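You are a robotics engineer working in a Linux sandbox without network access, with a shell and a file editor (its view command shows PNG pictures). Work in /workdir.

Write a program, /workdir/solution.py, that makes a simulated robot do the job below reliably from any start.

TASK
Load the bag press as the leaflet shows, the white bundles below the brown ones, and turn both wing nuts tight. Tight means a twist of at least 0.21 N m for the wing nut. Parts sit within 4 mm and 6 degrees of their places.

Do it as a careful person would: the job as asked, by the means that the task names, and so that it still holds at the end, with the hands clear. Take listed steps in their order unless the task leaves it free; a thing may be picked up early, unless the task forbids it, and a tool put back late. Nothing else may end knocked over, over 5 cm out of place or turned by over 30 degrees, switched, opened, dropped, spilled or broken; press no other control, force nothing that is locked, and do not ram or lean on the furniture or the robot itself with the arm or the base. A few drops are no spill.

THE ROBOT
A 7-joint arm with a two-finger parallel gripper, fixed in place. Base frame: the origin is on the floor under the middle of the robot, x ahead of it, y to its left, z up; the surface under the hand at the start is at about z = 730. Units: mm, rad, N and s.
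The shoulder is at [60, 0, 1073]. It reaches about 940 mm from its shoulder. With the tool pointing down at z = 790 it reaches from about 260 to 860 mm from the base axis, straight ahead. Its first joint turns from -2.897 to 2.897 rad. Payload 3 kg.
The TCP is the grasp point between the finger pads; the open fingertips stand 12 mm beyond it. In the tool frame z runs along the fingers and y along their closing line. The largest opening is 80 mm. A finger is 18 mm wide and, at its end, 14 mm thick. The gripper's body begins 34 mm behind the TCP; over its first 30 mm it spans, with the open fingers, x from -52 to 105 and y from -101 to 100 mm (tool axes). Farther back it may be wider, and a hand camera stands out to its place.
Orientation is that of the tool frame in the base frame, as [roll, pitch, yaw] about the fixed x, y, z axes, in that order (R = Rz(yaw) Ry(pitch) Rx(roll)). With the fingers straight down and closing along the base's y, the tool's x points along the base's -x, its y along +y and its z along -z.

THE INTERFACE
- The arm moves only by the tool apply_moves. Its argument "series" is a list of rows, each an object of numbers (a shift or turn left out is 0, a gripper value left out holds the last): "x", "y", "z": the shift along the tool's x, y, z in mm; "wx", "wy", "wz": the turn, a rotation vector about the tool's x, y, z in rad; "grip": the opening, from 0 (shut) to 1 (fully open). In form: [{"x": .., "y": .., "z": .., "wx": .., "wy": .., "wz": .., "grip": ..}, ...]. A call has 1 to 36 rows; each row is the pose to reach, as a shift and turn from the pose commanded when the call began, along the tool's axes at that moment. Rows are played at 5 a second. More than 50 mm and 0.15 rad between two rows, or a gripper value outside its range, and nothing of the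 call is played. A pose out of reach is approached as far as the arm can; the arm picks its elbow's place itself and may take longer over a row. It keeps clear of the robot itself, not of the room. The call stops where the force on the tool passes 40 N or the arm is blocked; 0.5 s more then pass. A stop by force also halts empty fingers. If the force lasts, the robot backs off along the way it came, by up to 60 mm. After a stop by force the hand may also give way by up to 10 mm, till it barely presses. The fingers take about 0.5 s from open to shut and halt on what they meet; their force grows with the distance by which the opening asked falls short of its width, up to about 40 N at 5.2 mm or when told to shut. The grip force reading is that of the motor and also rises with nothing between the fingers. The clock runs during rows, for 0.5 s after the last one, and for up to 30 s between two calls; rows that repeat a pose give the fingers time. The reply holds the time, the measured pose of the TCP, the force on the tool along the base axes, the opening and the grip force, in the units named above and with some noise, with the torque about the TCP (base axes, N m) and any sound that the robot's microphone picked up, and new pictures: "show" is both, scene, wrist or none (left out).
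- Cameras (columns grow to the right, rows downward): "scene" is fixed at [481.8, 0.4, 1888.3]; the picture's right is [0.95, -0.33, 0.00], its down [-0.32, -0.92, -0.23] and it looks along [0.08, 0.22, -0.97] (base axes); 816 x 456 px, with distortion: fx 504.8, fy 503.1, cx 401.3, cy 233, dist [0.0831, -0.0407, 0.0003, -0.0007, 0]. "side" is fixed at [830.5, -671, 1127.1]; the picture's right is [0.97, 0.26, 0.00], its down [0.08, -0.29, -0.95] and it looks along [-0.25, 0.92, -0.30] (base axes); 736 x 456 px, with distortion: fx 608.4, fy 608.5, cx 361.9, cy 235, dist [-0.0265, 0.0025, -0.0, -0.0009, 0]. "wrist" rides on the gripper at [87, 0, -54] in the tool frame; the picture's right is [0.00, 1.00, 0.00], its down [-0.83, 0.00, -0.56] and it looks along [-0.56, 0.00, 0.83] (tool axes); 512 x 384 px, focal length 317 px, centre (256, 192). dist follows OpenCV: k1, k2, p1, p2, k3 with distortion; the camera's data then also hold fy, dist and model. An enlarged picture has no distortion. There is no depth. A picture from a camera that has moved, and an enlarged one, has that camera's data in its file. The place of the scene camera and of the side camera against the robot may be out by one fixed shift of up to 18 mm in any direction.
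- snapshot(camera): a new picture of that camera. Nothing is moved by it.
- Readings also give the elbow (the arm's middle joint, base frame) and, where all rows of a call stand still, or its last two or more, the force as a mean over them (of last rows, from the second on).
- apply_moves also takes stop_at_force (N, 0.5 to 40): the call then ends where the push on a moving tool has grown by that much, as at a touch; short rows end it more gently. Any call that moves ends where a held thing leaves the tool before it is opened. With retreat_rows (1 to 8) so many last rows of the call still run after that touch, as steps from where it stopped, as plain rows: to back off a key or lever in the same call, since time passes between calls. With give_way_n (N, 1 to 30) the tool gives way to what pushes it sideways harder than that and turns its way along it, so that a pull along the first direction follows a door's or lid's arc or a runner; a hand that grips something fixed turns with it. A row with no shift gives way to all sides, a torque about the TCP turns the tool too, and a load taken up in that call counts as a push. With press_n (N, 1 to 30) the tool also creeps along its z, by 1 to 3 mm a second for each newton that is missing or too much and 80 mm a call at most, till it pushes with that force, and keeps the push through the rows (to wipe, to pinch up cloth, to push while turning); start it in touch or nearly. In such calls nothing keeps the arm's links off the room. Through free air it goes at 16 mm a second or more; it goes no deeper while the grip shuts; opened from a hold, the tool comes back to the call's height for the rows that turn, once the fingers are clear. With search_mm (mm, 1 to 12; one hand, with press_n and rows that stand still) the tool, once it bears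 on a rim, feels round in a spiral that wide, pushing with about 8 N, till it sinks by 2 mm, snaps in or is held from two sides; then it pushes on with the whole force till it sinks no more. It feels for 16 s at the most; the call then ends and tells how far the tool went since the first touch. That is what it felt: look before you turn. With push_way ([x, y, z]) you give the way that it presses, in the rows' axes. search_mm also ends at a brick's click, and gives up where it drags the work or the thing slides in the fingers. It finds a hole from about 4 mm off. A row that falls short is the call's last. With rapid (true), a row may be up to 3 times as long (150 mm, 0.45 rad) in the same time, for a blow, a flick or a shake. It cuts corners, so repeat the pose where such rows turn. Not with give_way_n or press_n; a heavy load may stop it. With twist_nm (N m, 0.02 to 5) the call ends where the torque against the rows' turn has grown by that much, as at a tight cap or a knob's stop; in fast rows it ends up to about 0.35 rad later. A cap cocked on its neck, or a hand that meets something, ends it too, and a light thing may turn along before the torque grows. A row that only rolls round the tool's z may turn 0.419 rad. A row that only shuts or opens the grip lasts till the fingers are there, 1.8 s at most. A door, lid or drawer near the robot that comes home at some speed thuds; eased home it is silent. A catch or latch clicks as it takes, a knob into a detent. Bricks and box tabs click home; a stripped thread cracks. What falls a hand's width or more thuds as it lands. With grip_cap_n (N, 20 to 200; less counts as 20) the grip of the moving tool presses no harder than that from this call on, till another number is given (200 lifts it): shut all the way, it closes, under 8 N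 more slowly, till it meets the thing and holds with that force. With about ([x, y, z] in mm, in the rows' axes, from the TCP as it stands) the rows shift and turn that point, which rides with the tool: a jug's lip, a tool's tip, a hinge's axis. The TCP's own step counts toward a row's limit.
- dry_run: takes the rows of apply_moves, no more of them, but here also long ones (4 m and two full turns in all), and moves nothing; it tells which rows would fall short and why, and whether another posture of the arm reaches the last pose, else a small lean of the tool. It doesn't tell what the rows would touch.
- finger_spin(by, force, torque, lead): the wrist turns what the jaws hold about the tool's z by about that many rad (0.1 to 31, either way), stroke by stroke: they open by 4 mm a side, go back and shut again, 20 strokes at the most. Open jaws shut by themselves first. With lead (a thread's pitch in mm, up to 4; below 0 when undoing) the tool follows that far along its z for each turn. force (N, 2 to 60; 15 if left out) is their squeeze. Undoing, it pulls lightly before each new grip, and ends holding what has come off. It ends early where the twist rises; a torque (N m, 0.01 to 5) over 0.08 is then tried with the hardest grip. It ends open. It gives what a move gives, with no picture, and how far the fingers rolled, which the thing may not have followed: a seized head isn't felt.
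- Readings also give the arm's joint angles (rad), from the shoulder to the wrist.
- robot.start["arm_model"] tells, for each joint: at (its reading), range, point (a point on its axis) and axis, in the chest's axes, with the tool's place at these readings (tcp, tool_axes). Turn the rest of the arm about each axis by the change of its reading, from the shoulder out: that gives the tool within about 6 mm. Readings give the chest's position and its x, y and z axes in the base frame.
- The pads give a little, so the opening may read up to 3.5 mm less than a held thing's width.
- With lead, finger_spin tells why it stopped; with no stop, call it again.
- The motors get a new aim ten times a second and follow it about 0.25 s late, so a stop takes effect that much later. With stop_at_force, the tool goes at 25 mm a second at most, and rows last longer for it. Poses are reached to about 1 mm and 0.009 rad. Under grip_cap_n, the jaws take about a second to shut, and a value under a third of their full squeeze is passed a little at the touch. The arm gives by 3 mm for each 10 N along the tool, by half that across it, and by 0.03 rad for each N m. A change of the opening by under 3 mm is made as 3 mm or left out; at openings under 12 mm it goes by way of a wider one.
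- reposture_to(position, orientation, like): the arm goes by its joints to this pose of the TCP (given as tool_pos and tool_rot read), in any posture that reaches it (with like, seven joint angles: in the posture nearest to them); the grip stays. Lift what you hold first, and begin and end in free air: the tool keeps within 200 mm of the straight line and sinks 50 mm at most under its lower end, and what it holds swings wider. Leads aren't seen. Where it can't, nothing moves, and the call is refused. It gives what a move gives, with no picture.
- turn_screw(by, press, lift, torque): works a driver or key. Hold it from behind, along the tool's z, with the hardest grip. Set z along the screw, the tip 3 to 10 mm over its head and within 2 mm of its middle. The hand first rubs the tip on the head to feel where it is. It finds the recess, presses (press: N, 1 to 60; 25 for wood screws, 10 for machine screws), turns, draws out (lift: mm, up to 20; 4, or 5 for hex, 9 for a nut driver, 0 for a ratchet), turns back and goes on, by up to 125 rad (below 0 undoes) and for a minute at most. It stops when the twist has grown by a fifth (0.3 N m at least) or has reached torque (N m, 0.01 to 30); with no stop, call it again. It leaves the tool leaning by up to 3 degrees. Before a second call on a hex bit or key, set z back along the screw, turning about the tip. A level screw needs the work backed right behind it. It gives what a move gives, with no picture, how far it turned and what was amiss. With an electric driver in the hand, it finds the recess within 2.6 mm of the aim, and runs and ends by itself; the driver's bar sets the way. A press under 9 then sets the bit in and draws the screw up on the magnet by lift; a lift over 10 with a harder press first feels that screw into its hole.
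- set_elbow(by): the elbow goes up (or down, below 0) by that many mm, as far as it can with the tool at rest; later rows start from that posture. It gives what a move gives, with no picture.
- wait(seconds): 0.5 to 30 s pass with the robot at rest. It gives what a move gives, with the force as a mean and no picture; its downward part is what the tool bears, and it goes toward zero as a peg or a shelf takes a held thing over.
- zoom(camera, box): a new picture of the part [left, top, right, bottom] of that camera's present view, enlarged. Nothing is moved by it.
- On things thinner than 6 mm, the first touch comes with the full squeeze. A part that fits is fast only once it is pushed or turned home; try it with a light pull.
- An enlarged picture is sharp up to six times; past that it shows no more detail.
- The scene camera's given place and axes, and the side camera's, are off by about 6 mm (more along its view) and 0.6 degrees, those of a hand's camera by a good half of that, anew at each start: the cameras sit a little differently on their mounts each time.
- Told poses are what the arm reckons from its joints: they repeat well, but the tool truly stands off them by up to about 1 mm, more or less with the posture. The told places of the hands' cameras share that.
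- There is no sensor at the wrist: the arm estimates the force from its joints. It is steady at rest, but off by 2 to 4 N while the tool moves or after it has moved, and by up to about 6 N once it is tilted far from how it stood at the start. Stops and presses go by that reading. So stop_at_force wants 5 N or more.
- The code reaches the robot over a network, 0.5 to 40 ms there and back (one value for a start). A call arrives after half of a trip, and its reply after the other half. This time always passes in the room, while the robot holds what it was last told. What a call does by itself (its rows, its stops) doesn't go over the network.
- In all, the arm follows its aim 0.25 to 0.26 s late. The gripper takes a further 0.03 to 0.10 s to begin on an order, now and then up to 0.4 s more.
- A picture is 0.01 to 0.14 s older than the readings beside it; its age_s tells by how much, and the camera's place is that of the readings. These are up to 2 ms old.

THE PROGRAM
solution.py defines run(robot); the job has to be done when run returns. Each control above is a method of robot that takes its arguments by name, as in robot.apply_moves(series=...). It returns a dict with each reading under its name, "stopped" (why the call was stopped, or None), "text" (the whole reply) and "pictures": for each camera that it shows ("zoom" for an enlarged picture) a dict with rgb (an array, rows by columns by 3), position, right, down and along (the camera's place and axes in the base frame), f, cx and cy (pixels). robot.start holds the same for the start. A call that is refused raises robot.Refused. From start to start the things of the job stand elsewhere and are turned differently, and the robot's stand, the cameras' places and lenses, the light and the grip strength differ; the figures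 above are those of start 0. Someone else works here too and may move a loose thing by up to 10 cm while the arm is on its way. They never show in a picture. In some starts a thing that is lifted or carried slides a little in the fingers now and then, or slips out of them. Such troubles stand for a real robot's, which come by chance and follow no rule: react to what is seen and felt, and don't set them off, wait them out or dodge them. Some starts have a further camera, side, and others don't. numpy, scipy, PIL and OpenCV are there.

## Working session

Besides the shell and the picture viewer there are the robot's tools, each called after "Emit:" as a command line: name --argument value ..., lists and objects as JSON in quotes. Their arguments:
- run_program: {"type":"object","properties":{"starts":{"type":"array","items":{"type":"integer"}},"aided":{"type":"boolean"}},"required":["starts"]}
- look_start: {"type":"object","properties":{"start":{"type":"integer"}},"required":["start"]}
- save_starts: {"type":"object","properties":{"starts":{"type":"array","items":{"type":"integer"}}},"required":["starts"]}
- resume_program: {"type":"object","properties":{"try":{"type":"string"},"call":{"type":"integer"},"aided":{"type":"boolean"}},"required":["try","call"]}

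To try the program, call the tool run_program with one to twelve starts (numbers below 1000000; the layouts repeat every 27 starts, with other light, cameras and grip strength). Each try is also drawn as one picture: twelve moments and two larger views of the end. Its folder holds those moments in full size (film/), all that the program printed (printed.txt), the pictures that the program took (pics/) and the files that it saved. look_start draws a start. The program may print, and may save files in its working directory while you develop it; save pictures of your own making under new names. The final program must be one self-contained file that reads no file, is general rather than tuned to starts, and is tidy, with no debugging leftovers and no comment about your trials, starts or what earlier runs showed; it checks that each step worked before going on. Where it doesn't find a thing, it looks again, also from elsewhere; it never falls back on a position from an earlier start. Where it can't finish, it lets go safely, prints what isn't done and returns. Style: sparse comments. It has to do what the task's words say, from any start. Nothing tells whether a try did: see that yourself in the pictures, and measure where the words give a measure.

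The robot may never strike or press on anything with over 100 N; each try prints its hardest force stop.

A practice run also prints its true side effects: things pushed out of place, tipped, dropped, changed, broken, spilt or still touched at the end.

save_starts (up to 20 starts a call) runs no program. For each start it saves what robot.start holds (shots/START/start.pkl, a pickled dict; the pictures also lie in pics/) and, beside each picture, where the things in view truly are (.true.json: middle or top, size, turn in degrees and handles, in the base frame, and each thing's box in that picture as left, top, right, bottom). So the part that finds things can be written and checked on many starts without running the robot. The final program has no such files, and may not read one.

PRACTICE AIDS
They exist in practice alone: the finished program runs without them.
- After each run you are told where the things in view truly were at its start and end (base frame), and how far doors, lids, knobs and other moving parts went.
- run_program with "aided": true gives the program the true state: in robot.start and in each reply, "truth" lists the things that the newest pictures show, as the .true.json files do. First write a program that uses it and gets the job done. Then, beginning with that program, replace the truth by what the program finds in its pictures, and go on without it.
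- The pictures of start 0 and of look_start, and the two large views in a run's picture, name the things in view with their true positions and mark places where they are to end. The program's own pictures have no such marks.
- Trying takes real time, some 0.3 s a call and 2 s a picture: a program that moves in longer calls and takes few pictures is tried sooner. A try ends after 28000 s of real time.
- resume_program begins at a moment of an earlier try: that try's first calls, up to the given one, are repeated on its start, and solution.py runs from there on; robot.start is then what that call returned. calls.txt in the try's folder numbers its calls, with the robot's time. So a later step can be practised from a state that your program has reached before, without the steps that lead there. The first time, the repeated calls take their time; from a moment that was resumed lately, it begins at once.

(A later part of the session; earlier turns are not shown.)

```bash
cd /workdir && sed -n 1945,2354p solution.py
```

```text
# ---------------------------------------------------------------- the job

TWIST = 0.8
LEAD = 1.5
ATTEMPTS = 15


class Job:
    """lost is where the hand last missed or lost a part; fall is a slab that fell and hasn't been seen to."""

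    def __init__(self, robot):
        self.arm, self.room = Arm(robot), Room()
        self.chain = self.arm.chain
        self.plan = Planner(self.arm, HandCamera(self.arm), self.room)
        self.hand = Hand(self.arm, self.plan, self.room)
        self.eyes = Eyes(robot, self.hand)
        self.lost = self.fall = None
        self.tries = 0

    def steps(self):
        """Each has a name, an action and a test of its outcome."""
        yield "finding the press", self.eyes.get_bearings, None
        for number, kind in enumerate(ORDER, 1):
            yield f"layer {number} ({kind})", self.lay_slab, partial(self.stacked, number)
        for number, end in enumerate((-1, 1), 1):
            yield f"washer {number}", partial(self.put_washer, end), partial(self.eyes.washer_on, end)
        for number, end in enumerate((-1, 1), 1):
            yield f"wing nut {number}", partial(self.put_nut, end), partial(self.eyes.nut_on, end)
        yield "tightening the wing nuts", self.tighten, None

    def attempt(self, action, test):
        self.lost, self.tries, reason = None, 0, "it didn't pass its check"
        for snag in self.room.of("snag"):
            self.room.forget(snag)
        while self.tries < ATTEMPTS:
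            try:
                action()
                self.lost = None
                if not test:
                    return
            except Trouble as trouble:
                reason = trouble
                self.tries += 4 * isinstance(trouble, Missing)
                if self.lost is None or not isinstance(trouble, Missing):
                    self.recover()
            with suppress(Trouble):
                if test and test():
                    return
            self.tries += 1
        raise Trouble(reason)

    def recover(self):
        """Ends with the hand empty and up; what it held goes back where it was taken."""
        arm, hand = self.arm, self.hand
        with suppress(Trouble):
            if hand.held and hand.holds():
                hand.set_down(hand.grasp.tool)
        self.lost = at_height(arm.pose.p, TABLE)
        if hand.held and hand.held.kind in COLOUR_OF:
            self.fall = Thing(hand.held.kind, arm.pose @ hand.held.pose)
        if hand.held and hand.holds():
            arm.lower(TABLE + 16, 7)
            hand.release()
        hand.held = None
        with suppress(Trouble):
            hand.rise()
        arm.grip(80)

    def search_points(self):
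        azimuth = self.chain.azimuth(self.room.bed.p)
        points = [self.chain.polar(azimuth + radians(turn), radius, TABLE)
                  for turn, radius in product(range(-54, 55, 27), (400, 620))]
        return [point for point in points if self.room.inside(point) > -120]

    def searches(self, kind, near):
        """Ever wider ways to look for a part."""
        eyes, bed = self.eyes, self.room.bed.p
        if near is not None:
            eyes.look_around(near)
        yield
        yield eyes.survey()
        if kind in COLOUR_OF and near is not None:
            yield self.clear_fallen(kind, near)
        for side in (0.5 * pi, -0.5 * pi, 0, pi):
            yield eyes.look_beside_press(side)
        for point in [bed] + self.search_points():
            yield eyes.look_around(point)
        yield eyes.survey(other_side=True)
        if kind in COLOUR_OF:
            for point in [bed] + self.search_points():
                yield self.clear_fallen(kind, point)

    def find_slab(self, kind):
        """One that fell comes first, since it may be in the way."""
        def order(slab):
            if self.lost is not None:
                return 0, length(slab.pose.p - self.lost)
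            return not self.plan.slab_grasp(slab, slab), self.chain.radius(slab.pose.p)

        for _ in self.searches(kind, self.lost):
            for place in sorted(self.room.of(kind), key=order):
                slab = self.eyes.measure_slab(place)
                if slab:
                    return slab
        raise Missing(f"no {kind} is to be found")

    def within_grasp(self, thing, grasp_for):
        """The thing, if it can be gripped. Where it lies too close to the press, that is first drawn aside."""
        kind = thing.kind
        for _ in range(6):
            if grasp_for(thing):
                return thing
            shift = self.plan.press_shift(thing)
            if not shift:
                break
            self.hand.shift_press(*shift)
            self.eyes.find_studs()
            thing = self.eyes.measure_metal(thing)
            if not thing or thing.kind != kind:
                break
        return None

    def find_metal(self, kind, grasp_for):
        room, tried = self.room, []
        rests = room.of("rest")

        def odds(thing):
            on_rest = any(over(rest, thing.pose.p, 5) for rest in rests)
            off_table = max(0, -room.inside(thing.pose.p))
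            fallen = self.lost is not None and length(thing.pose.p - self.lost) < 130 and thing.score > 0.22
            return (fallen, thing.kind == kind, off_table < 100, on_rest == (kind == "washer"),
                    thing.score - off_table / 200)

        near = rests[0].pose.p if self.lost is None and kind == "washer" and rests and not room.of(kind) else self.lost
        for _ in self.searches(kind, near):
            for place in sorted(room.of(kind, "metal"), key=odds, reverse=True):
                if sum(length((place.pose.p - point)[:2]) < 20 for point in tried) < 2:
                    tried.append(place.pose.p)
                    thing = self.eyes.measure_metal(place)
                    if thing and thing.kind == kind and (thing := self.within_grasp(thing, grasp_for)):
                        return thing
        raise Missing(f"no {kind} is to be found within reach")

    def pick(self, thing, grasp):
        if not grasp:
            raise Trouble(f"there is no room to get at the {thing.kind}")
        self.hand.hover(grasp, 42 if thing.kind in COLOUR_OF else 32)
        self.eyes.check(thing)
        self.hand.take(thing, grasp)

    def move_slab(self, slab, grasp):
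        """Lays it flat in a handy place."""
        hand, plan = self.hand, self.plan
        held = grasp.holding(slab, grasp.tool)
        tool = plan.setting_down(held, grasp.pitch, 70, lambda laid: plan.slab_grasp(laid, slab, 3))
        self.pick(slab, grasp)
        hand.rise(CARRY + 0.7 * SIZES[slab.kind][0] * abs(slab.pose.R[2, 0]))
        return hand.set_down(tool)

    def clear_fallen(self, kind, point):
        """Gets a slab off what it has fallen on, if there is one near the point."""
        for _ in range(5):
            slab = self.eyes.fallen_slab(kind, point)
            if not slab:
                return
            self.room.things.append(slab)
            try:
                grasp = self.plan.awkward_grasp(slab, slab, lifts=(0, 4))
                if grasp:
                    self.lost = self.move_slab(slab, grasp).pose.p
                    return
                tool, shift = self.plan.pull_down(slab)
                self.hand.pull_down(tool, shift)
                point = self.lost = at_height(slab.pose.p + shift, TABLE)
            finally:
                self.room.forget(slab)
        raise Trouble(f"the fallen {kind} can't be laid flat")

    def pick_slab(self, kind):
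        """One that is hard to get at is first slid or moved to a handier place."""
        hand, plan = self.hand, self.plan
        slab, stuck = self.find_slab(kind), False
        for _ in range(8):
            if not plan.slab_grasp(slab, slab):
                self.eyes.confirm_metal_near(slab)
            if grasp := plan.slab_grasp(slab, slab):
                return self.pick(slab, grasp)
            before, grasp = slab.pose, plan.awkward_grasp(slab, slab)
            slide = None if stuck and grasp else plan.drag(slab, upright=bool(grasp))
            if slide:
                hand.drag(slab, *slide)
            elif grasp:
                slab = self.move_slab(slab, grasp)
            else:
                break
            slab = self.eyes.measure_slab(slab) or self.find_slab(kind)
            stuck = length(slab.pose.p - before.p) < 6
        raise Trouble(f"the {kind} can't be brought into reach")

    def hold_over(self, targets, gap):
        """Brings the held thing over the handiest target, gap above the studs; gives the tool's pose at the target."""
        held = self.hand.held
        targets = [target for target in targets if self.plan.reaches(target @ held.pose.inverse())]
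        if not targets:
            raise Trouble("the press is out of reach")
        target = min(targets, key=lambda target: self.plan.roll_to(target @ held.pose.inverse()))
        self.hand.fly(target @ held.pose.inverse())
        if "bundle" not in held.kind:
            self.eyes.in_hand()
        tool = target @ held.pose.inverse()
        self.arm.settle(tool.shifted((self.room.stud(1)[2] + gap - target.p[2]) * UP))
        return tool

    def put_down(self, z, margin):
        self.arm.lower(z, 8)
        self.hand.check_hold()
        if self.arm.pose.p[2] > z + margin:
            raise Trouble(f"the {self.hand.held.kind} doesn't go down")
        self.arm.ease_off()
        self.hand.release()
        self.hand.rise()

    def after_fall(self):
        """The slab may have landed on other things, and may have shifted the bundle on top of the stack."""
        room = self.room
        for _ in range(3):
            with suppress(Trouble):
                self.clear_fallen(self.fall.kind, at_height(self.fall.pose.p, TABLE))
                break
            self.recover()
        self.fall = None
        if "bundle" in room.parts[-1].kind:
            kind = room.parts.pop().kind
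            if not self.slab_laid() and not self.askew(kind):
                self.clear_fallen(kind, room.bed.p)

    def askew(self, kind):
        """A slab that is on the stack but not in its place, if there is one."""
        slabs = (slab for slab in self.room.of(kind) if slab.pose.p[2] > TABLE + 5)
        return next((slab for slab in slabs if over(self.room.press()[0], slab.pose.p, 0)), None)

    def fetch_far_slabs(self):
        """Those behind the press, before the stack shuts them in."""
        plan = self.plan
        for place in self.room.of(*ORDER):
            behind = plan.far_out(place) and clearance(place.pose.place(skin_of(place.kind)), self.room.press()) < 110
            if behind and not plan.slab_grasp(place, place) and plan.awkward_grasp(place, place):
                slab = self.eyes.measure_slab(place)
                if slab and (grasp := plan.awkward_grasp(slab, slab)):
                    self.move_slab(slab, grasp)

    def lay_slab(self):
        room = self.room
        if self.fall:
            self.after_fall()
        elif not self.tries:
            self.fetch_far_slabs()
        elif self.lost is not None and self.tries % 3 == 0:
            self.clear_fallen(ORDER[room.layers()], self.lost)
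        kind = ORDER[room.layers()]
        if slab := self.askew(kind):
            room.forget(slab)
            self.pick(slab, self.plan.slab_grasp(slab, None))
        else:
            self.pick_slab(kind)
        tool = self.hold_over([room.bed @ frame(z=room.top(), yaw=end) for end in (0, pi)], 4)
        self.put_down(tool.p[2] - 2, 7 if "bundle" in kind else 5)

    def stacked(self, number):
        return self.slab_laid() and self.room.layers() == number

    def slab_laid(self):
        """Whether the next layer is in its place; if so, it counts as part of the press from now on."""
        room = self.room
        kind = ORDER[room.layers()]
        self.eyes.find_studs()
        slab = self.eyes.top_slab(kind)
        if slab.score < (0.38 if self.lost is None else 0.5):
            return False
        pose = room.bed.inverse() @ slab.pose
        if length(pose.p[:2]) > (2.9 if "bundle" in kind else 3.5) or abs(wrap(pose.yaw, pi)) > radians(2.5):
            room.add(Thing(kind, slab.pose.lifted_to(room.seat(0)[2] + 1)))
            return False
        room.things = [thing for thing in room.things if not over(slab, thing.pose.p, 0)]
        room.parts.append(Thing(kind, frame(z=room.top())))
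        return True

    def put_washer(self, end):
        self.eyes.find_stud(end)
        washer = self.find_metal("washer", self.plan.washer_grasp)
        self.pick(washer, self.plan.washer_grasp(washer))
        tool = self.hold_over([Pose(self.room.seat(end), yawed(radians(turn))) for turn in range(0, 360, 15)], 3)
        self.put_down(tool.p[2] + 1, 4)

    def raise_nut(self, nut, grasp):
        """Tips a nut up as far as the hand can; one that leans on its wings is only laid flat."""
        hand = self.hand
        self.pick(nut, grasp)
        turn = tilt_of(nut) - radians(88) if tilt_of(nut) > radians(100) else radians(75)
        pitch = np.clip(grasp.pitch - np.sign(grasp.pitch) * turn, radians(-28), radians(45))
        return hand.set_down(self.plan.setting_down(hand.held, pitch, 64, self.plan.suits_nut))

    def stand_nut(self):
        """Gets a nut upright on the table, by way of a handier place where need be."""
        hand, plan = self.hand, self.plan
        nut = self.find_metal("nut", plan.loose_grasp)
        for _ in range(8):
            if stands(nut) and (grasp := plan.standing_grasp(nut)):
                return nut, grasp
            if lies_level(nut) and (grasp := plan.raising_grasp(nut, nut)):
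                nut = self.raise_nut(nut, grasp)
            else:
                grasp = plan.loose_grasp(nut)
                self.pick(nut, grasp)
                nut = hand.set_down(plan.setting_down(hand.held, grasp.pitch, 64, plan.suits_nut))
            self.lost = nut.pose.p
            nut = self.eyes.measure_metal(nut)
            if not nut or nut.kind != "nut":
                nut = self.find_metal("nut", plan.loose_grasp)
        raise Trouble("the nut won't stand")

    def start_nut(self, end):
        arm, hand, room = self.arm, self.hand, self.room
        self.eyes.find_stud(end)
        self.pick(*self.stand_nut())
        tip = room.stud(end)
        wound_back = hand_at(self.chain.azimuth(tip) + pi + 3.1)
        tool = self.hold_over([Pose(tip, yawed(heading(wound_back @ hand.held.pose.R[:, 0])))], 3)
        arm.lower(tool.p[2] - 4, 7)
        hand.check_hold()
        arm.roll(4.9, 0, 0.25, press_n=6)
        threaded = arm.pose
        arm.play([threaded.shifted(pull * UP) for pull in (1, 2, 3, 4, 4)])
        if arm.pose.p[2] > threaded.p[2] + 1.4:
            raise Trouble("the nut doesn't take on the thread")
        arm.move(threaded.shifted(UP))
        room.parts.append(Thing("metal", room.bed.inverse() @ Pose(tip + 3 * UP, room.bed.R)))
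        hand.release()
        hand.rise()

    def put_nut(self, end):
        if not self.eyes.nut_on(end):
            self.start_nut(end)
        self.screw(end, 5, 0.4)

    def grip_hub(self):
        """Tries a little higher where the fingertips close on the washer."""
        arm = self.arm
        for _ in range(3):
            if 15 < arm.grip(0, grip_cap_n=200) < 24:
                return
            arm.grip(62)
            arm.move(arm.aim.shifted(2 * UP))
        raise Trouble("the grip missed the nut's hub")

    def screw(self, end, strokes, step):
        """Turns a nut by its hub, half a turn a stroke; tells whether it stood firm against the twist."""
        arm, chain = self.arm, self.chain
        nut = self.eyes.nut_on(end)
        if not nut:
            self.eyes.find_bed()
            raise Trouble("the nut isn't on its stud")
        grip = at_height(nut.pose.p, self.room.seat(end)[2] + SIZES["washer"][2] + 14.5)
        tools = [Pose(grip, hand_at(nut.pose.yaw + side * pi / 2)) for side in (-1, 1)]
        tool = min(tools, key=lambda tool: (chain.solve(tool, 0.15) is None, chain.roll_of(tool)))
        self.hand.fly(tool, 62)
        arm.settle(tool.shifted(28 * UP))
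        if not arm.lower(grip[2], 8) and arm.pose.p[2] > grip[2] + 3:
            raise Trouble("the hand met something over the nut")
        for left in reversed(range(strokes)):
            self.grip_hub()
            start = arm.joints[6]
            angle = min(pi, chain.high[6] - 0.2 - start)
            sink = LEAD * angle / (2 * pi)
            free = arm.roll(angle, sink, step, twist_nm=TWIST)
            rolled = arm.joints[6] - start
            arm.grip(62)
            if not free or not left:
                break
            arm.roll(-pi, -sink, 0.41)
        self.hand.rise()
        # The fingers may slide on the hub till they bear on the wings, so only a look tells if the nut turned.
        after = not free and rolled < 1.2 and self.eyes.nut_on(end)
        return bool(after) and abs(wrap(after.pose.yaw - nut.pose.yaw, pi)) < radians(4)

    def tighten(self):
        """By turns, till both nuts stand firm one after the other."""
        before = False
        for end in (-1, 1) * 14:
            firm = self.screw(end, 1, 0.15)
            if firm and before:
                return
            before = firm
        raise Trouble("the nuts don't get tight")


def run(robot):
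    job = Job(robot)
    steps = list(job.steps())
    for done, (name, action, test) in enumerate(steps):
        try:
            job.attempt(action, test)
        except (Trouble, robot.Refused) as trouble:
            print(f"Stopped at {name}: {trouble}. Not done: {', '.join(step[0] for step in steps[done:])}.")
            break
    with suppress(Trouble, robot.Refused):
        job.recover()
        job.eyes.park()
```

Emit:
run_program --starts '[1132,1133,1134,1135,1136,1137,1138,1139,1140,1141,1142,1143]' --aided false

```text
start 1132: the program ran to its end; ended at 1164 s after 779 calls; force stops 0; side effects: none; picture: runs/059_start1132/film.png
truly, at the start (base frame, mm): press bed middle [529.0, 331.0, 801.0], turned -50.0 degrees; white bag bundle middle [277.0, 469.0, 738.0], turned 47.0 degrees; press board middle [675.0, 180.0, 735.0], turned -128.0 degrees; white bag bundle middle [432.0, 232.0, 738.0], turned -35.0 degrees; press board middle [741.0, 57.0, 735.0], turned 67.0 degrees; brown bag bundle middle [364.0, 434.0, 738.0], turned 41.0 degrees; press board middle [906.0, -14.0, 735.0], turned -134.0 degrees; brown bag bundle middle [214.0, 570.0, 738.0], turned 31.0 degrees; press beam middle [637.0, 485.0, 741.0], turned 166.0 degrees; washer middle [397.0, 586.0, 748.0], turned -48.0 degrees; washer middle [434.0, 546.0, 748.0], turned -48.0 degrees; wing nut middle [542.0, 672.0, 739.0], turned 165.0 degrees; wing nut middle [464.0, 662.0, 739.0], turned 44.0 degrees; washer rest middle [384.0, 601.0, 738.0], turned -48.0 degrees
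truly, at the end (base frame, mm): press bed middle [529.0, 330.0, 801.0], turned -50.0 degrees; white bag bundle middle [529.0, 331.0, 776.0], turned -50.0 degrees; press board middle [530.0, 331.0, 789.0], turned -50.0 degrees; white bag bundle middle [529.0, 330.0, 751.0], turned -50.0 degrees; press board middle [530.0, 331.0, 764.0], turned 129.0 degrees; brown bag bundle middle [530.0, 331.0, 828.0], turned -51.0 degrees; press board middle [530.0, 331.0, 815.0], turned -50.0 degrees; brown bag bundle middle [531.0, 331.0, 802.0], turned -50.0 degrees; press beam middle [531.0, 330.0, 846.0], turned 130.0 degrees; washer middle [461.0, 414.0, 859.0], turned -64.0 degrees; washer middle [599.0, 247.0, 859.0], turned -79.0 degrees; wing nut middle [598.0, 247.0, 874.0], turned 94.0 degrees; wing nut middle [460.0, 413.0, 874.0], turned 115.0 degrees

start 1133: the program ran to its end; ended at 1093 s after 719 calls; force stops 0; side effects: none; picture: runs/059_start1133/film.png
truly, at the start (base frame, mm): press bed middle [456.0, 450.0, 801.0], turned 140.0 degrees; white bag bundle middle [182.0, 609.0, 738.0], turned 47.0 degrees; press board middle [552.0, 283.0, 735.0], turned 44.0 degrees; white bag bundle middle [340.0, 368.0, 738.0], turned -65.0 degrees; press board middle [644.0, 263.0, 735.0], turned 46.0 degrees; brown bag bundle middle [229.0, 498.0, 738.0], turned 47.0 degrees; press board middle [699.0, 112.0, 735.0], turned 60.0 degrees; brown bag bundle middle [64.0, 670.0, 738.0], turned 79.0 degrees; press beam middle [537.0, 542.0, 741.0], turned -39.0 degrees; washer middle [330.0, 662.0, 748.0], turned -56.0 degrees; washer middle [361.0, 616.0, 748.0], turned -56.0 degrees; wing nut middle [493.0, 767.0, 739.0], turned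 -27.0 degrees; wing nut middle [182.0, 777.0, 739.0], turned -61.0 degrees
truly, at the end (base frame, mm): press bed middle [456.0, 449.0, 801.0], turned 140.0 degrees; white bag bundle middle [456.0, 449.0, 776.0], turned -40.0 degrees; press board middle [457.0, 448.0, 764.0], turned -40.0 degrees; white bag bundle middle [455.0, 449.0, 751.0], turned -40.0 degrees; press board middle [455.0, 450.0, 789.0], turned 140.0 degrees; brown bag bundle middle [456.0, 449.0, 802.0], turned -40.0 degrees; press board middle [456.0, 450.0, 815.0], turned 140.0 degrees; brown bag bundle middle [456.0, 449.0, 827.0], turned -40.0 degrees; press beam middle [456.0, 450.0, 846.0], turned -40.0 degrees; washer middle [373.0, 519.0, 859.0], turned -70.0 degrees; washer middle [539.0, 379.0, 859.0], turned -88.0 degrees; wing nut middle [373.0, 518.0, 874.0], turned 56.0 degrees; wing nut middle [538.0, 379.0, 874.0], turned 149.0 degrees

start 1134: the program ran to its end; ended at 1256 s after 808 calls; force stops 0; side effects: none; picture: runs/059_start1134/film.png
truly, at the start (base frame, mm): press bed middle [448.0, 343.0, 801.0], turned -42.0 degrees; white bag bundle middle [210.0, 414.0, 738.0], turned -60.0 degrees; press board middle [599.0, 179.0, 735.0], turned 45.0 degrees; white bag bundle middle [403.0, 207.0, 738.0], turned 147.0 degrees; press board middle [676.0, 137.0, 735.0], turned 46.0 degrees; brown bag bundle middle [490.0, 693.0, 738.0], turned 166.0 degrees; press board middle [841.0, 8.0, 735.0], turned -173.0 degrees; brown bag bundle middle [121.0, 546.0, 738.0], turned 57.0 degrees; press beam middle [680.0, 422.0, 741.0], turned -56.0 degrees; washer middle [317.0, 605.0, 748.0], turned -40.0 degrees; washer middle [359.0, 570.0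, 748.0], turned -40.0 degrees; wing nut middle [454.0, 500.0, 739.0], turned 19.0 degrees; wing nut middle [375.0, 798.0, 739.0], turned 161.0 degrees; washer rest middle [301.0, 618.0, 738.0], turned -40.0 degrees
truly, at the end (base frame, mm): press bed middle [447.0, 343.0, 801.0], turned -42.0 degrees; white bag bundle middle [447.0, 344.0, 776.0], turned -42.0 degrees; press board middle [447.0, 344.0, 764.0], turned 138.0 degrees; white bag bundle middle [449.0, 342.0, 751.0], turned 138.0 degrees; press board middle [448.0, 344.0, 789.0], turned 138.0 degrees; brown bag bundle middle [448.0, 344.0, 828.0], turned 138.0 degrees; press board middle [448.0, 343.0, 815.0], turned -42.0 degrees; brown bag bundle middle [448.0, 345.0, 802.0], turned -42.0 degrees; press beam middle [449.0, 343.0, 846.0], turned -42.0 degrees; washer middle [529.0, 271.0, 859.0], turned -86.0 degrees; washer middle [367.0, 415.0, 859.0], turned -56.0 degrees; wing nut middle [367.0, 415.0, 874.0], turned 51.0 degrees; wing nut middle [528.0, 271.0, 874.0], turned 142.0 degrees

start 1135: the program ran to its end; ended at 1182 s after 768 calls; force stops 0; side effects: none; picture: runs/059_start1135/film.png
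truly, at the start (base frame, mm): press bed middle [725.0, -12.0, 801.0], turned -90.0 degrees; white bag bundle middle [663.0, 278.0, 738.0], turned -3.0 degrees; press board middle [683.0, -206.0, 735.0], turned -4.0 degrees; white bag bundle middle [562.0, -59.0, 738.0], turned -77.0 degrees; press board middle [733.0, -313.0, 735.0], turned 2.0 degrees; brown bag bundle middle [657.0, 188.0, 738.0], turned 2.0 degrees; press board middle [670.0, -470.0, 735.0], turned -19.0 degrees; brown bag bundle middle [624.0, 374.0, 738.0], turned 9.0 degrees; press beam middle [888.0, -7.0, 741.0], turned -64.0 degrees; washer middle [820.0, 255.0, 748.0], turned -81.0 degrees; washer middle [829.0, 201.0, 748.0], turned -81.0 degrees; wing nut middle [576.0, 505.0, 739.0], turned -51.0 degrees; wing nut middle [669.0, 507.0, 739.0], turned -16.0 degrees
truly, at the end (base frame, mm): press bed middle [725.0, -12.0, 801.0], turned -90.0 degrees; white bag bundle middle [726.0, -12.0, 752.0], turned -91.0 degrees; press board middle [726.0, -11.0, 764.0], turned -90.0 degrees; white bag bundle middle [726.0, -13.0, 776.0], turned -90.0 degrees; press board middle [726.0, -12.0, 789.0], turned 89.0 degrees; brown bag bundle middle [727.0, -12.0, 802.0], turned -91.0 degrees; press board middle [727.0, -12.0, 814.0], turned -90.0 degrees; brown bag bundle middle [727.0, -11.0, 827.0], turned -90.0 degrees; press beam middle [727.0, -12.0, 846.0], turned -90.0 degrees; washer middle [727.0, 97.0, 859.0], turned -97.0 degrees; washer middle [725.0, -120.0, 859.0], turned -113.0 degrees; wing nut middle [726.0, 96.0, 874.0], turned 131.0 degrees; wing nut middle [725.0, -120.0, 874.0], turned 101.0 degrees

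start 1136: the program ran to its end; ended at 1235 s after 791 calls; force stops 0; side effects: none; picture: runs/059_start1136/film.png
truly, at the start (base frame, mm): press bed middle [459.0, 467.0, 801.0], turned -43.0 degrees; white bag bundle middle [135.0, 604.0, 738.0], turned 39.0 degrees; press board middle [597.0, 319.0, 735.0], turned 38.0 degrees; white bag bundle middle [334.0, 387.0, 738.0], turned -41.0 degrees; press board middle [637.0, 232.0, 735.0], turned 43.0 degrees; brown bag bundle middle [244.0, 578.0, 738.0], turned 54.0 degrees; press board middle [780.0, 108.0, 735.0], turned -107.0 degrees; brown bag bundle middle [27.0, 708.0, 738.0], turned -172.0 degrees; press beam middle [516.0, 577.0, 741.0], turned -51.0 degrees; washer middle [306.0, 725.0, 748.0], turned -43.0 degrees; washer middle [347.0, 688.0, 748.0], turned -43.0 degrees; wing nut middle [154.0, 755.0, 739.0], turned 160.0 degrees; wing nut middle [413.0, 768.0, 739.0], turned -153.0 degrees
truly, at the end (base frame, mm): press bed middle [460.0, 467.0, 801.0], turned -43.0 degrees; white bag bundle middle [459.0, 469.0, 776.0], turned -44.0 degrees; press board middle [460.0, 469.0, 789.0], turned 137.0 degrees; white bag bundle middle [460.0, 467.0, 751.0], turned -43.0 degrees; press board middle [459.0, 469.0, 815.0], turned 137.0 degrees; brown bag bundle middle [459.0, 470.0, 802.0], turned -43.0 degrees; press board middle [459.0, 468.0, 764.0], turned -44.0 degrees; brown bag bundle middle [459.0, 470.0, 827.0], turned 136.0 degrees; press beam middle [460.0, 469.0, 846.0], turned -43.0 degrees; washer middle [381.0, 542.0, 859.0], turned -59.0 degrees; washer middle [539.0, 394.0, 859.0], turned -73.0 degrees; wing nut middle [538.0, 393.0, 874.0], turned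 -27.0 degrees; wing nut middle [381.0, 541.0, 874.0], turned 28.0 degrees

start 1137: the program ran to its end; ended at 1122 s after 741 calls; force stops 0; side effects: none; picture: runs/059_start1137/film.png
truly, at the start (base frame, mm): press bed middle [405.0, 423.0, 801.0], turned -41.0 degrees; white bag bundle middle [168.0, 577.0, 738.0], turned 48.0 degrees; press board middle [632.0, 364.0, 735.0], turned 46.0 degrees; white bag bundle middle [289.0, 379.0, 738.0], turned 131.0 degrees; press board middle [637.0, 245.0, 735.0], turned 50.0 degrees; brown bag bundle middle [252.0, 550.0, 738.0], turned 45.0 degrees; press board middle [747.0, 60.0, 735.0], turned -7.0 degrees; brown bag bundle middle [76.0, 757.0, 738.0], turned 119.0 degrees; press beam middle [531.0, 551.0, 741.0], turned 148.0 degrees; washer middle [320.0, 686.0, 748.0], turned -48.0 degrees; washer middle [356.0, 645.0, 748.0], turned -48.0 degrees; wing nut middle [455.0, 769.0, 739.0], turned 169.0 degrees; wing nut middle [383.0, 800.0, 739.0], turned -84.0 degrees
truly, at the end (base frame, mm): press bed middle [405.0, 422.0, 801.0], turned -42.0 degrees; white bag bundle middle [406.0, 423.0, 776.0], turned -42.0 degrees; press board middle [406.0, 423.0, 789.0], turned 138.0 degrees; white bag bundle middle [406.0, 423.0, 751.0], turned 138.0 degrees; press board middle [405.0, 422.0, 764.0], turned 138.0 degrees; brown bag bundle middle [406.0, 422.0, 828.0], turned -42.0 degrees; press board middle [406.0, 423.0, 815.0], turned -42.0 degrees; brown bag bundle middle [406.0, 423.0, 802.0], turned 138.0 degrees; press beam middle [406.0, 422.0, 846.0], turned 138.0 degrees; washer middle [487.0, 350.0, 859.0], turned -79.0 degrees; washer middle [325.0, 495.0,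 859.0], turned -49.0 degrees; wing nut middle [486.0, 350.0, 874.0], turned 73.0 degrees; wing nut middle [325.0, 494.0, 874.0], turned 132.0 degrees

start 1138: the program ran to its end; ended at 1091 s after 730 calls; force stops 0; side effects: none; picture: runs/059_start1138/film.png
truly, at the start (base frame, mm): press bed middle [371.0, 371.0, 801.0], turned -45.0 degrees; white bag bundle middle [96.0, 529.0, 738.0], turned 51.0 degrees; press board middle [464.0, 191.0, 735.0], turned 45.0 degrees; white bag bundle middle [326.0, 237.0, 738.0], turned -79.0 degrees; press board middle [595.0, 179.0, 735.0], turned 40.0 degrees; brown bag bundle middle [184.0, 453.0, 738.0], turned 48.0 degrees; press board middle [638.0, 69.0, 735.0], turned -135.0 degrees; brown bag bundle middle [-49.0, 607.0, 738.0], turned -24.0 degrees; press beam middle [446.0, 575.0, 741.0], turned 128.0 degrees; washer middle [209.0, 631.0, 748.0], turned -49.0 degrees; washer middle [245.0, 589.0, 748.0], turned -49.0 degrees; wing nut middle [294.0, 745.0, 739.0], turned -12.0 degrees; wing nut middle [374.0, 507.0, 739.0], turned 158.0 degrees; washer rest middle [196.0, 646.0, 738.0], turned -49.0 degrees
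truly, at the end (base frame, mm): press bed middle [371.0, 371.0, 801.0], turned -45.0 degrees; white bag bundle middle [372.0, 372.0, 776.0], turned -45.0 degrees; press board middle [372.0, 371.0, 764.0], turned -45.0 degrees; white bag bundle middle [371.0, 372.0, 751.0], turned -45.0 degrees; press board middle [372.0, 372.0, 789.0], turned 135.0 degrees; brown bag bundle middle [372.0, 373.0, 802.0], turned -45.0 degrees; press board middle [372.0, 372.0, 815.0], turned -45.0 degrees; brown bag bundle middle [372.0, 373.0, 827.0], turned -45.0 degrees; press beam middle [372.0, 372.0, 846.0], turned 135.0 degrees; washer middle [295.0, 448.0, 859.0], turned -64.0 degrees; washer middle [449.0, 295.0, 859.0], turned -95.0 degrees; wing nut middle [448.0, 295.0, 874.0], turned 155.0 degrees; wing nut middle [295.0, 448.0, 874.0], turned 47.0 degrees

start 1139: the program ran to its end; ended at 1361 s after 890 calls; force stops 0; side effects: none; picture: runs/059_start1139/film.png
truly, at the start (base frame, mm): press bed middle [490.0, 360.0, 801.0], turned -66.0 degrees; white bag bundle middle [184.0, 488.0, 738.0], turned 40.0 degrees; press board middle [611.0, 178.0, 735.0], turned 47.0 degrees; white bag bundle middle [390.0, 244.0, 738.0], turned 132.0 degrees; press board middle [658.0, 110.0, 735.0], turned 46.0 degrees; brown bag bundle middle [255.0, 416.0, 738.0], turned 52.0 degrees; press board middle [807.0, 46.0, 735.0], turned 78.0 degrees; brown bag bundle middle [100.0, 591.0, 738.0], turned 100.0 degrees; press beam middle [690.0, 383.0, 741.0], turned 136.0 degrees; washer middle [346.0, 587.0, 748.0], turned -51.0 degrees; washer middle [380.0, 544.0, 748.0], turned -51.0 degrees; wing nut middle [509.0, 582.0, 739.0], turned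 -142.0 degrees; wing nut middle [569.0, 506.0, 739.0], turned 125.0 degrees; washer rest middle [334.0, 603.0, 738.0], turned -51.0 degrees
truly, at the end (base frame, mm): press bed middle [490.0, 360.0, 801.0], turned -66.0 degrees; white bag bundle middle [491.0, 360.0, 776.0], turned -66.0 degrees; press board middle [492.0, 359.0, 764.0], turned 114.0 degrees; white bag bundle middle [490.0, 360.0, 751.0], turned 114.0 degrees; press board middle [491.0, 360.0, 789.0], turned 114.0 degrees; brown bag bundle middle [491.0, 361.0, 802.0], turned -65.0 degrees; press board middle [491.0, 360.0, 815.0], turned 114.0 degrees; brown bag bundle middle [491.0, 361.0, 827.0], turned 114.0 degrees; press beam middle [492.0, 359.0, 846.0], turned 114.0 degrees; washer middle [446.0, 459.0, 859.0], turned -67.0 degrees; washer middle [535.0, 261.0, 859.0], turned -82.0 degrees; wing nut middle [534.0, 261.0, 874.0], turned 38.0 degrees; wing nut middle [446.0, 458.0, 874.0], turned 30.0 degrees

start 1140: the program ran to its end; ended at 1131 s after 748 calls; force stops 0; side effects: none; picture: runs/059_start1140/film.png
truly, at the start (base frame, mm): press bed middle [511.0, 425.0, 801.0], turned -40.0 degrees; white bag bundle middle [246.0, 573.0, 738.0], turned 47.0 degrees; press board middle [627.0, 262.0, 735.0], turned 47.0 degrees; white bag bundle middle [411.0, 340.0, 738.0], turned -60.0 degrees; press board middle [711.0, 230.0, 735.0], turned 45.0 degrees; brown bag bundle middle [309.0, 505.0, 738.0], turned 47.0 degrees; press board middle [846.0, 135.0, 735.0], turned -97.0 degrees; brown bag bundle middle [128.0, 649.0, 738.0], turned -16.0 degrees; press beam middle [455.0, 749.0, 741.0], turned -42.0 degrees; washer middle [358.0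, 715.0, 748.0], turned -36.0 degrees; washer middle [403.0, 683.0, 748.0], turned -36.0 degrees; wing nut middle [186.0, 727.0, 739.0], turned -139.0 degrees; wing nut middle [416.0, 597.0, 739.0], turned -32.0 degrees; washer rest middle [342.0, 727.0, 738.0], turned -36.0 degrees
truly, at the end (base frame, mm): press bed middle [511.0, 424.0, 801.0], turned -40.0 degrees; white bag bundle middle [511.0, 424.0, 776.0], turned -39.0 degrees; press board middle [512.0, 424.0, 764.0], turned -39.0 degrees; white bag bundle middle [512.0, 422.0, 752.0], turned -40.0 degrees; press board middle [511.0, 425.0, 789.0], turned 140.0 degrees; brown bag bundle middle [511.0, 425.0, 802.0], turned -40.0 degrees; press board middle [511.0, 425.0, 815.0], turned -40.0 degrees; brown bag bundle middle [512.0, 424.0, 827.0], turned -40.0 degrees; press beam middle [511.0, 425.0, 846.0], turned 140.0 degrees; washer middle [428.0, 493.0, 859.0], turned -52.0 degrees; washer middle [595.0, 356.0, 859.0], turned -88.0 degrees; wing nut middle [428.0, 493.0, 874.0], turned 21.0 degrees; wing nut middle [594.0, 355.0, 874.0], turned -32.0 degrees

start 1141: the program ran to its end; ended at 1214 s after 802 calls; force stops 0; side effects: none; picture: runs/059_start1141/film.png
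truly, at the start (base frame, mm): press bed middle [543.0, -53.0, 801.0], turned -83.0 degrees; white bag bundle middle [459.0, 240.0, 738.0], turned 1.0 degrees; press board middle [511.0, -251.0, 735.0], turned 2.0 degrees; white bag bundle middle [403.0, -46.0, 738.0], turned 96.0 degrees; press board middle [485.0, -334.0, 735.0], turned 1.0 degrees; brown bag bundle middle [486.0, 163.0, 738.0], turned -3.0 degrees; press board middle [602.0, -463.0, 735.0], turned 174.0 degrees; brown bag bundle middle [428.0, 320.0, 738.0], turned 4.0 degrees; press beam middle [665.0, -13.0, 741.0], turned 87.0 degrees; washer middle [637.0, 238.0, 748.0], turned -95.0 degrees; washer middle [632.0, 183.0, 748.0], turned -95.0 degrees; wing nut middle [548.0, 391.0, 739.0], turned -92.0 degrees; wing nut middle [389.0, 408.0, 739.0], turned 41.0 degrees; washer rest middle [638.0, 258.0, 738.0], turned -95.0 degrees; leaflet middle [903.0, 81.0, 863.0], turned -87.0 degrees
truly, at the end (base frame, mm): press bed middle [542.0, -53.0, 801.0], turned -83.0 degrees; white bag bundle middle [543.0, -53.0, 776.0], turned -83.0 degrees; press board middle [543.0, -53.0, 815.0], turned 98.0 degrees; white bag bundle middle [543.0, -53.0, 751.0], turned 97.0 degrees; press board middle [543.0, -52.0, 763.0], turned 97.0 degrees; brown bag bundle middle [543.0, -53.0, 828.0], turned -83.0 degrees; press board middle [543.0, -52.0, 789.0], turned -83.0 degrees; brown bag bundle middle [543.0, -52.0, 802.0], turned -83.0 degrees; press beam middle [544.0, -53.0, 847.0], turned 97.0 degrees; washer middle [529.0, 55.0, 859.0], turned -111.0 degrees; washer middle [557.0, -160.0, 859.0], turned -139.0 degrees; wing nut middle [529.0, 54.0, 874.0], turned -179.0 degrees; wing nut middle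 [556.0, -160.0, 874.0], turned -46.0 degrees

start 1142: the program ran to its end; ended at 1007 s after 678 calls; force stops 0; side effects: none; picture: runs/059_start1142/film.png
truly, at the start (base frame, mm): press bed middle [402.0, 346.0, 801.0], turned -53.0 degrees; white bag bundle middle [137.0, 477.0, 738.0], turned 57.0 degrees; press board middle [529.0, 165.0, 735.0], turned 41.0 degrees; white bag bundle middle [292.0, 284.0, 738.0], turned -36.0 degrees; press board middle [686.0, 162.0, 735.0], turned 45.0 degrees; brown bag bundle middle [215.0, 428.0, 738.0], turned 46.0 degrees; press board middle [682.0, 33.0, 735.0], turned 53.0 degrees; brown bag bundle middle [62.0, 680.0, 738.0], turned -86.0 degrees; press beam middle [527.0, 454.0, 741.0], turned -34.0 degrees; washer middle [272.0, 583.0, 748.0], turned -45.0 degrees; washer middle [311.0, 545.0, 748.0], turned -45.0 degrees; wing nut middle [382.0, 543.0, 739.0], turned 132.0 degrees; wing nut middle [342.0, 729.0, 739.0], turned -107.0 degrees; washer rest middle [258.0, 598.0, 738.0], turned -45.0 degrees
truly, at the end (base frame, mm): press bed middle [403.0, 346.0, 801.0], turned -53.0 degrees; white bag bundle middle [404.0, 348.0, 776.0], turned -53.0 degrees; press board middle [404.0, 348.0, 789.0], turned 127.0 degrees; white bag bundle middle [401.0, 346.0, 751.0], turned -52.0 degrees; press board middle [405.0, 347.0, 815.0], turned 127.0 degrees; brown bag bundle middle [404.0, 346.0, 802.0], turned -52.0 degrees; press board middle [402.0, 347.0, 764.0], turned 127.0 degrees; brown bag bundle middle [404.0, 347.0, 827.0], turned 127.0 degrees; press beam middle [405.0, 346.0, 846.0], turned -53.0 degrees; washer middle [338.0, 433.0, 859.0], turned -63.0 degrees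; washer middle [469.0, 261.0, 859.0], turned -77.0 degrees; wing nut middle [338.0, 432.0, 874.0], turned 55.0 degrees; wing nut middle [469.0, 260.0, 874.0], turned 145.0 degrees

start 1143: the program ran to its end; ended at 1261 s after 823 calls; force stops 0; side effects: none; picture: runs/059_start1143/film.png
truly, at the start (base frame, mm): press bed middle [449.0, 385.0, 801.0], turned -40.0 degrees; white bag bundle middle [154.0, 588.0, 738.0], turned -39.0 degrees; press board middle [626.0, 267.0, 735.0], turned 47.0 degrees; white bag bundle middle [356.0, 319.0, 738.0], turned 126.0 degrees; press board middle [694.0, 183.0, 735.0], turned 36.0 degrees; brown bag bundle middle [249.0, 491.0, 738.0], turned 43.0 degrees; press board middle [849.0, 118.0, 735.0], turned 64.0 degrees; brown bag bundle middle [127.0, 751.0, 738.0], turned -55.0 degrees; press beam middle [574.0, 542.0, 741.0], turned -47.0 degrees; washer middle [343.0, 654.0, 748.0], turned -45.0 degrees; washer middle [382.0, 615.0, 748.0], turned -45.0 degrees; wing nut middle [419.0, 643.0, 739.0], turned 22.0 degrees; wing nut middle [413.0, 733.0, 739.0], turned 62.0 degrees
truly, at the end (base frame, mm): press bed middle [449.0, 384.0, 801.0], turned -40.0 degrees; white bag bundle middle [449.0, 385.0, 776.0], turned -40.0 degrees; press board middle [448.0, 386.0, 764.0], turned 139.0 degrees; white bag bundle middle [450.0, 384.0, 751.0], turned 140.0 degrees; press board middle [448.0, 386.0, 789.0], turned 140.0 degrees; brown bag bundle middle [450.0, 385.0, 802.0], turned -40.0 degrees; press board middle [448.0, 386.0, 815.0], turned 139.0 degrees; brown bag bundle middle [450.0, 386.0, 827.0], turned -41.0 degrees; press beam middle [450.0, 385.0, 846.0], turned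 -40.0 degrees; washer middle [366.0, 455.0, 859.0], turned -74.0 degrees; washer middle [532.0, 314.0, 859.0], turned -76.0 degrees; wing nut middle [531.0, 314.0, 874.0], turned 145.0 degrees; wing nut middle [366.0, 454.0, 874.0], turned 29.0 degrees
```

```bash
cd /workdir && ls runs/059_start1132 && for d in runs/059_start*; do echo "$d printed: $(wc -c < $d/printed.txt)"; done; head -c 600 runs/059_start1132/printed.txt; echo; head -5 runs/059_start1132/calls.txt | cut -c1-300; echo ...; tail -45 runs/059_start1132/calls.txt | cut -c1-260
```

```text
calls.txt
film
film.png
pics
printed.txt
solution.py
runs/059_start1132 printed: 0
runs/059_start1133 printed: 0
runs/059_start1134 printed: 0
runs/059_start1135 printed: 0
runs/059_start1136 printed: 0
runs/059_start1137 printed: 0
runs/059_start1138 printed: 0
runs/059_start1139 printed: 0
runs/059_start1140 printed: 0
runs/059_start1141 printed: 0
runs/059_start1142 printed: 0
runs/059_start1143 printed: 0

1 3.2 s apply_moves
2 4.7 s reposture_to
3 7.8 s apply_moves
4 9.2 s reposture_to
5 9.2 s snapshot
...
735 1104.3 s apply_moves
736 1105.2 s apply_moves
737 1107.6 s apply_moves
738 1108.9 s apply_moves
739 1110.9 s apply_moves
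740 1112.0 s apply_moves
741 1113.1 s apply_moves
742 1114.8 s apply_moves
743 1114.8 s zoom
744 1117.0 s apply_moves
745 1118.2 s reposture_to
746 1118.2 s zoom
747 1121.2 s apply_moves
748 1122.1 s reposture_to
749 1123.0 s apply_moves
750 1123.9 s apply_moves
751 1124.8 s apply_moves
752 1125.7 s apply_moves
753 1126.6 s apply_moves
754 1129.1 s apply_moves
755 1130.2 s apply_moves
756 1131.9 s apply_moves
757 1133.2 s apply_moves
758 1134.3 s apply_moves
759 1136.0 s apply_moves
760 1137.0 s reposture_to
761 1137.0 s zoom
762 1139.3 s apply_moves
763 1140.2 s reposture_to
764 1140.2 s zoom
765 1143.2 s apply_moves
766 1144.1 s reposture_to
767 1145.0 s apply_moves
768 1147.4 s apply_moves
769 1148.7 s apply_moves
770 1150.5 s apply_moves
771 1151.6 s apply_moves
772 1152.7 s apply_moves
773 1154.4 s apply_moves
774 1154.4 s zoom
775 1155.5 s apply_moves
776 1158.7 s apply_moves
777 1160.2 s reposture_to
778 1163.3 s apply_moves
779 1164.4 s reposture_to
```

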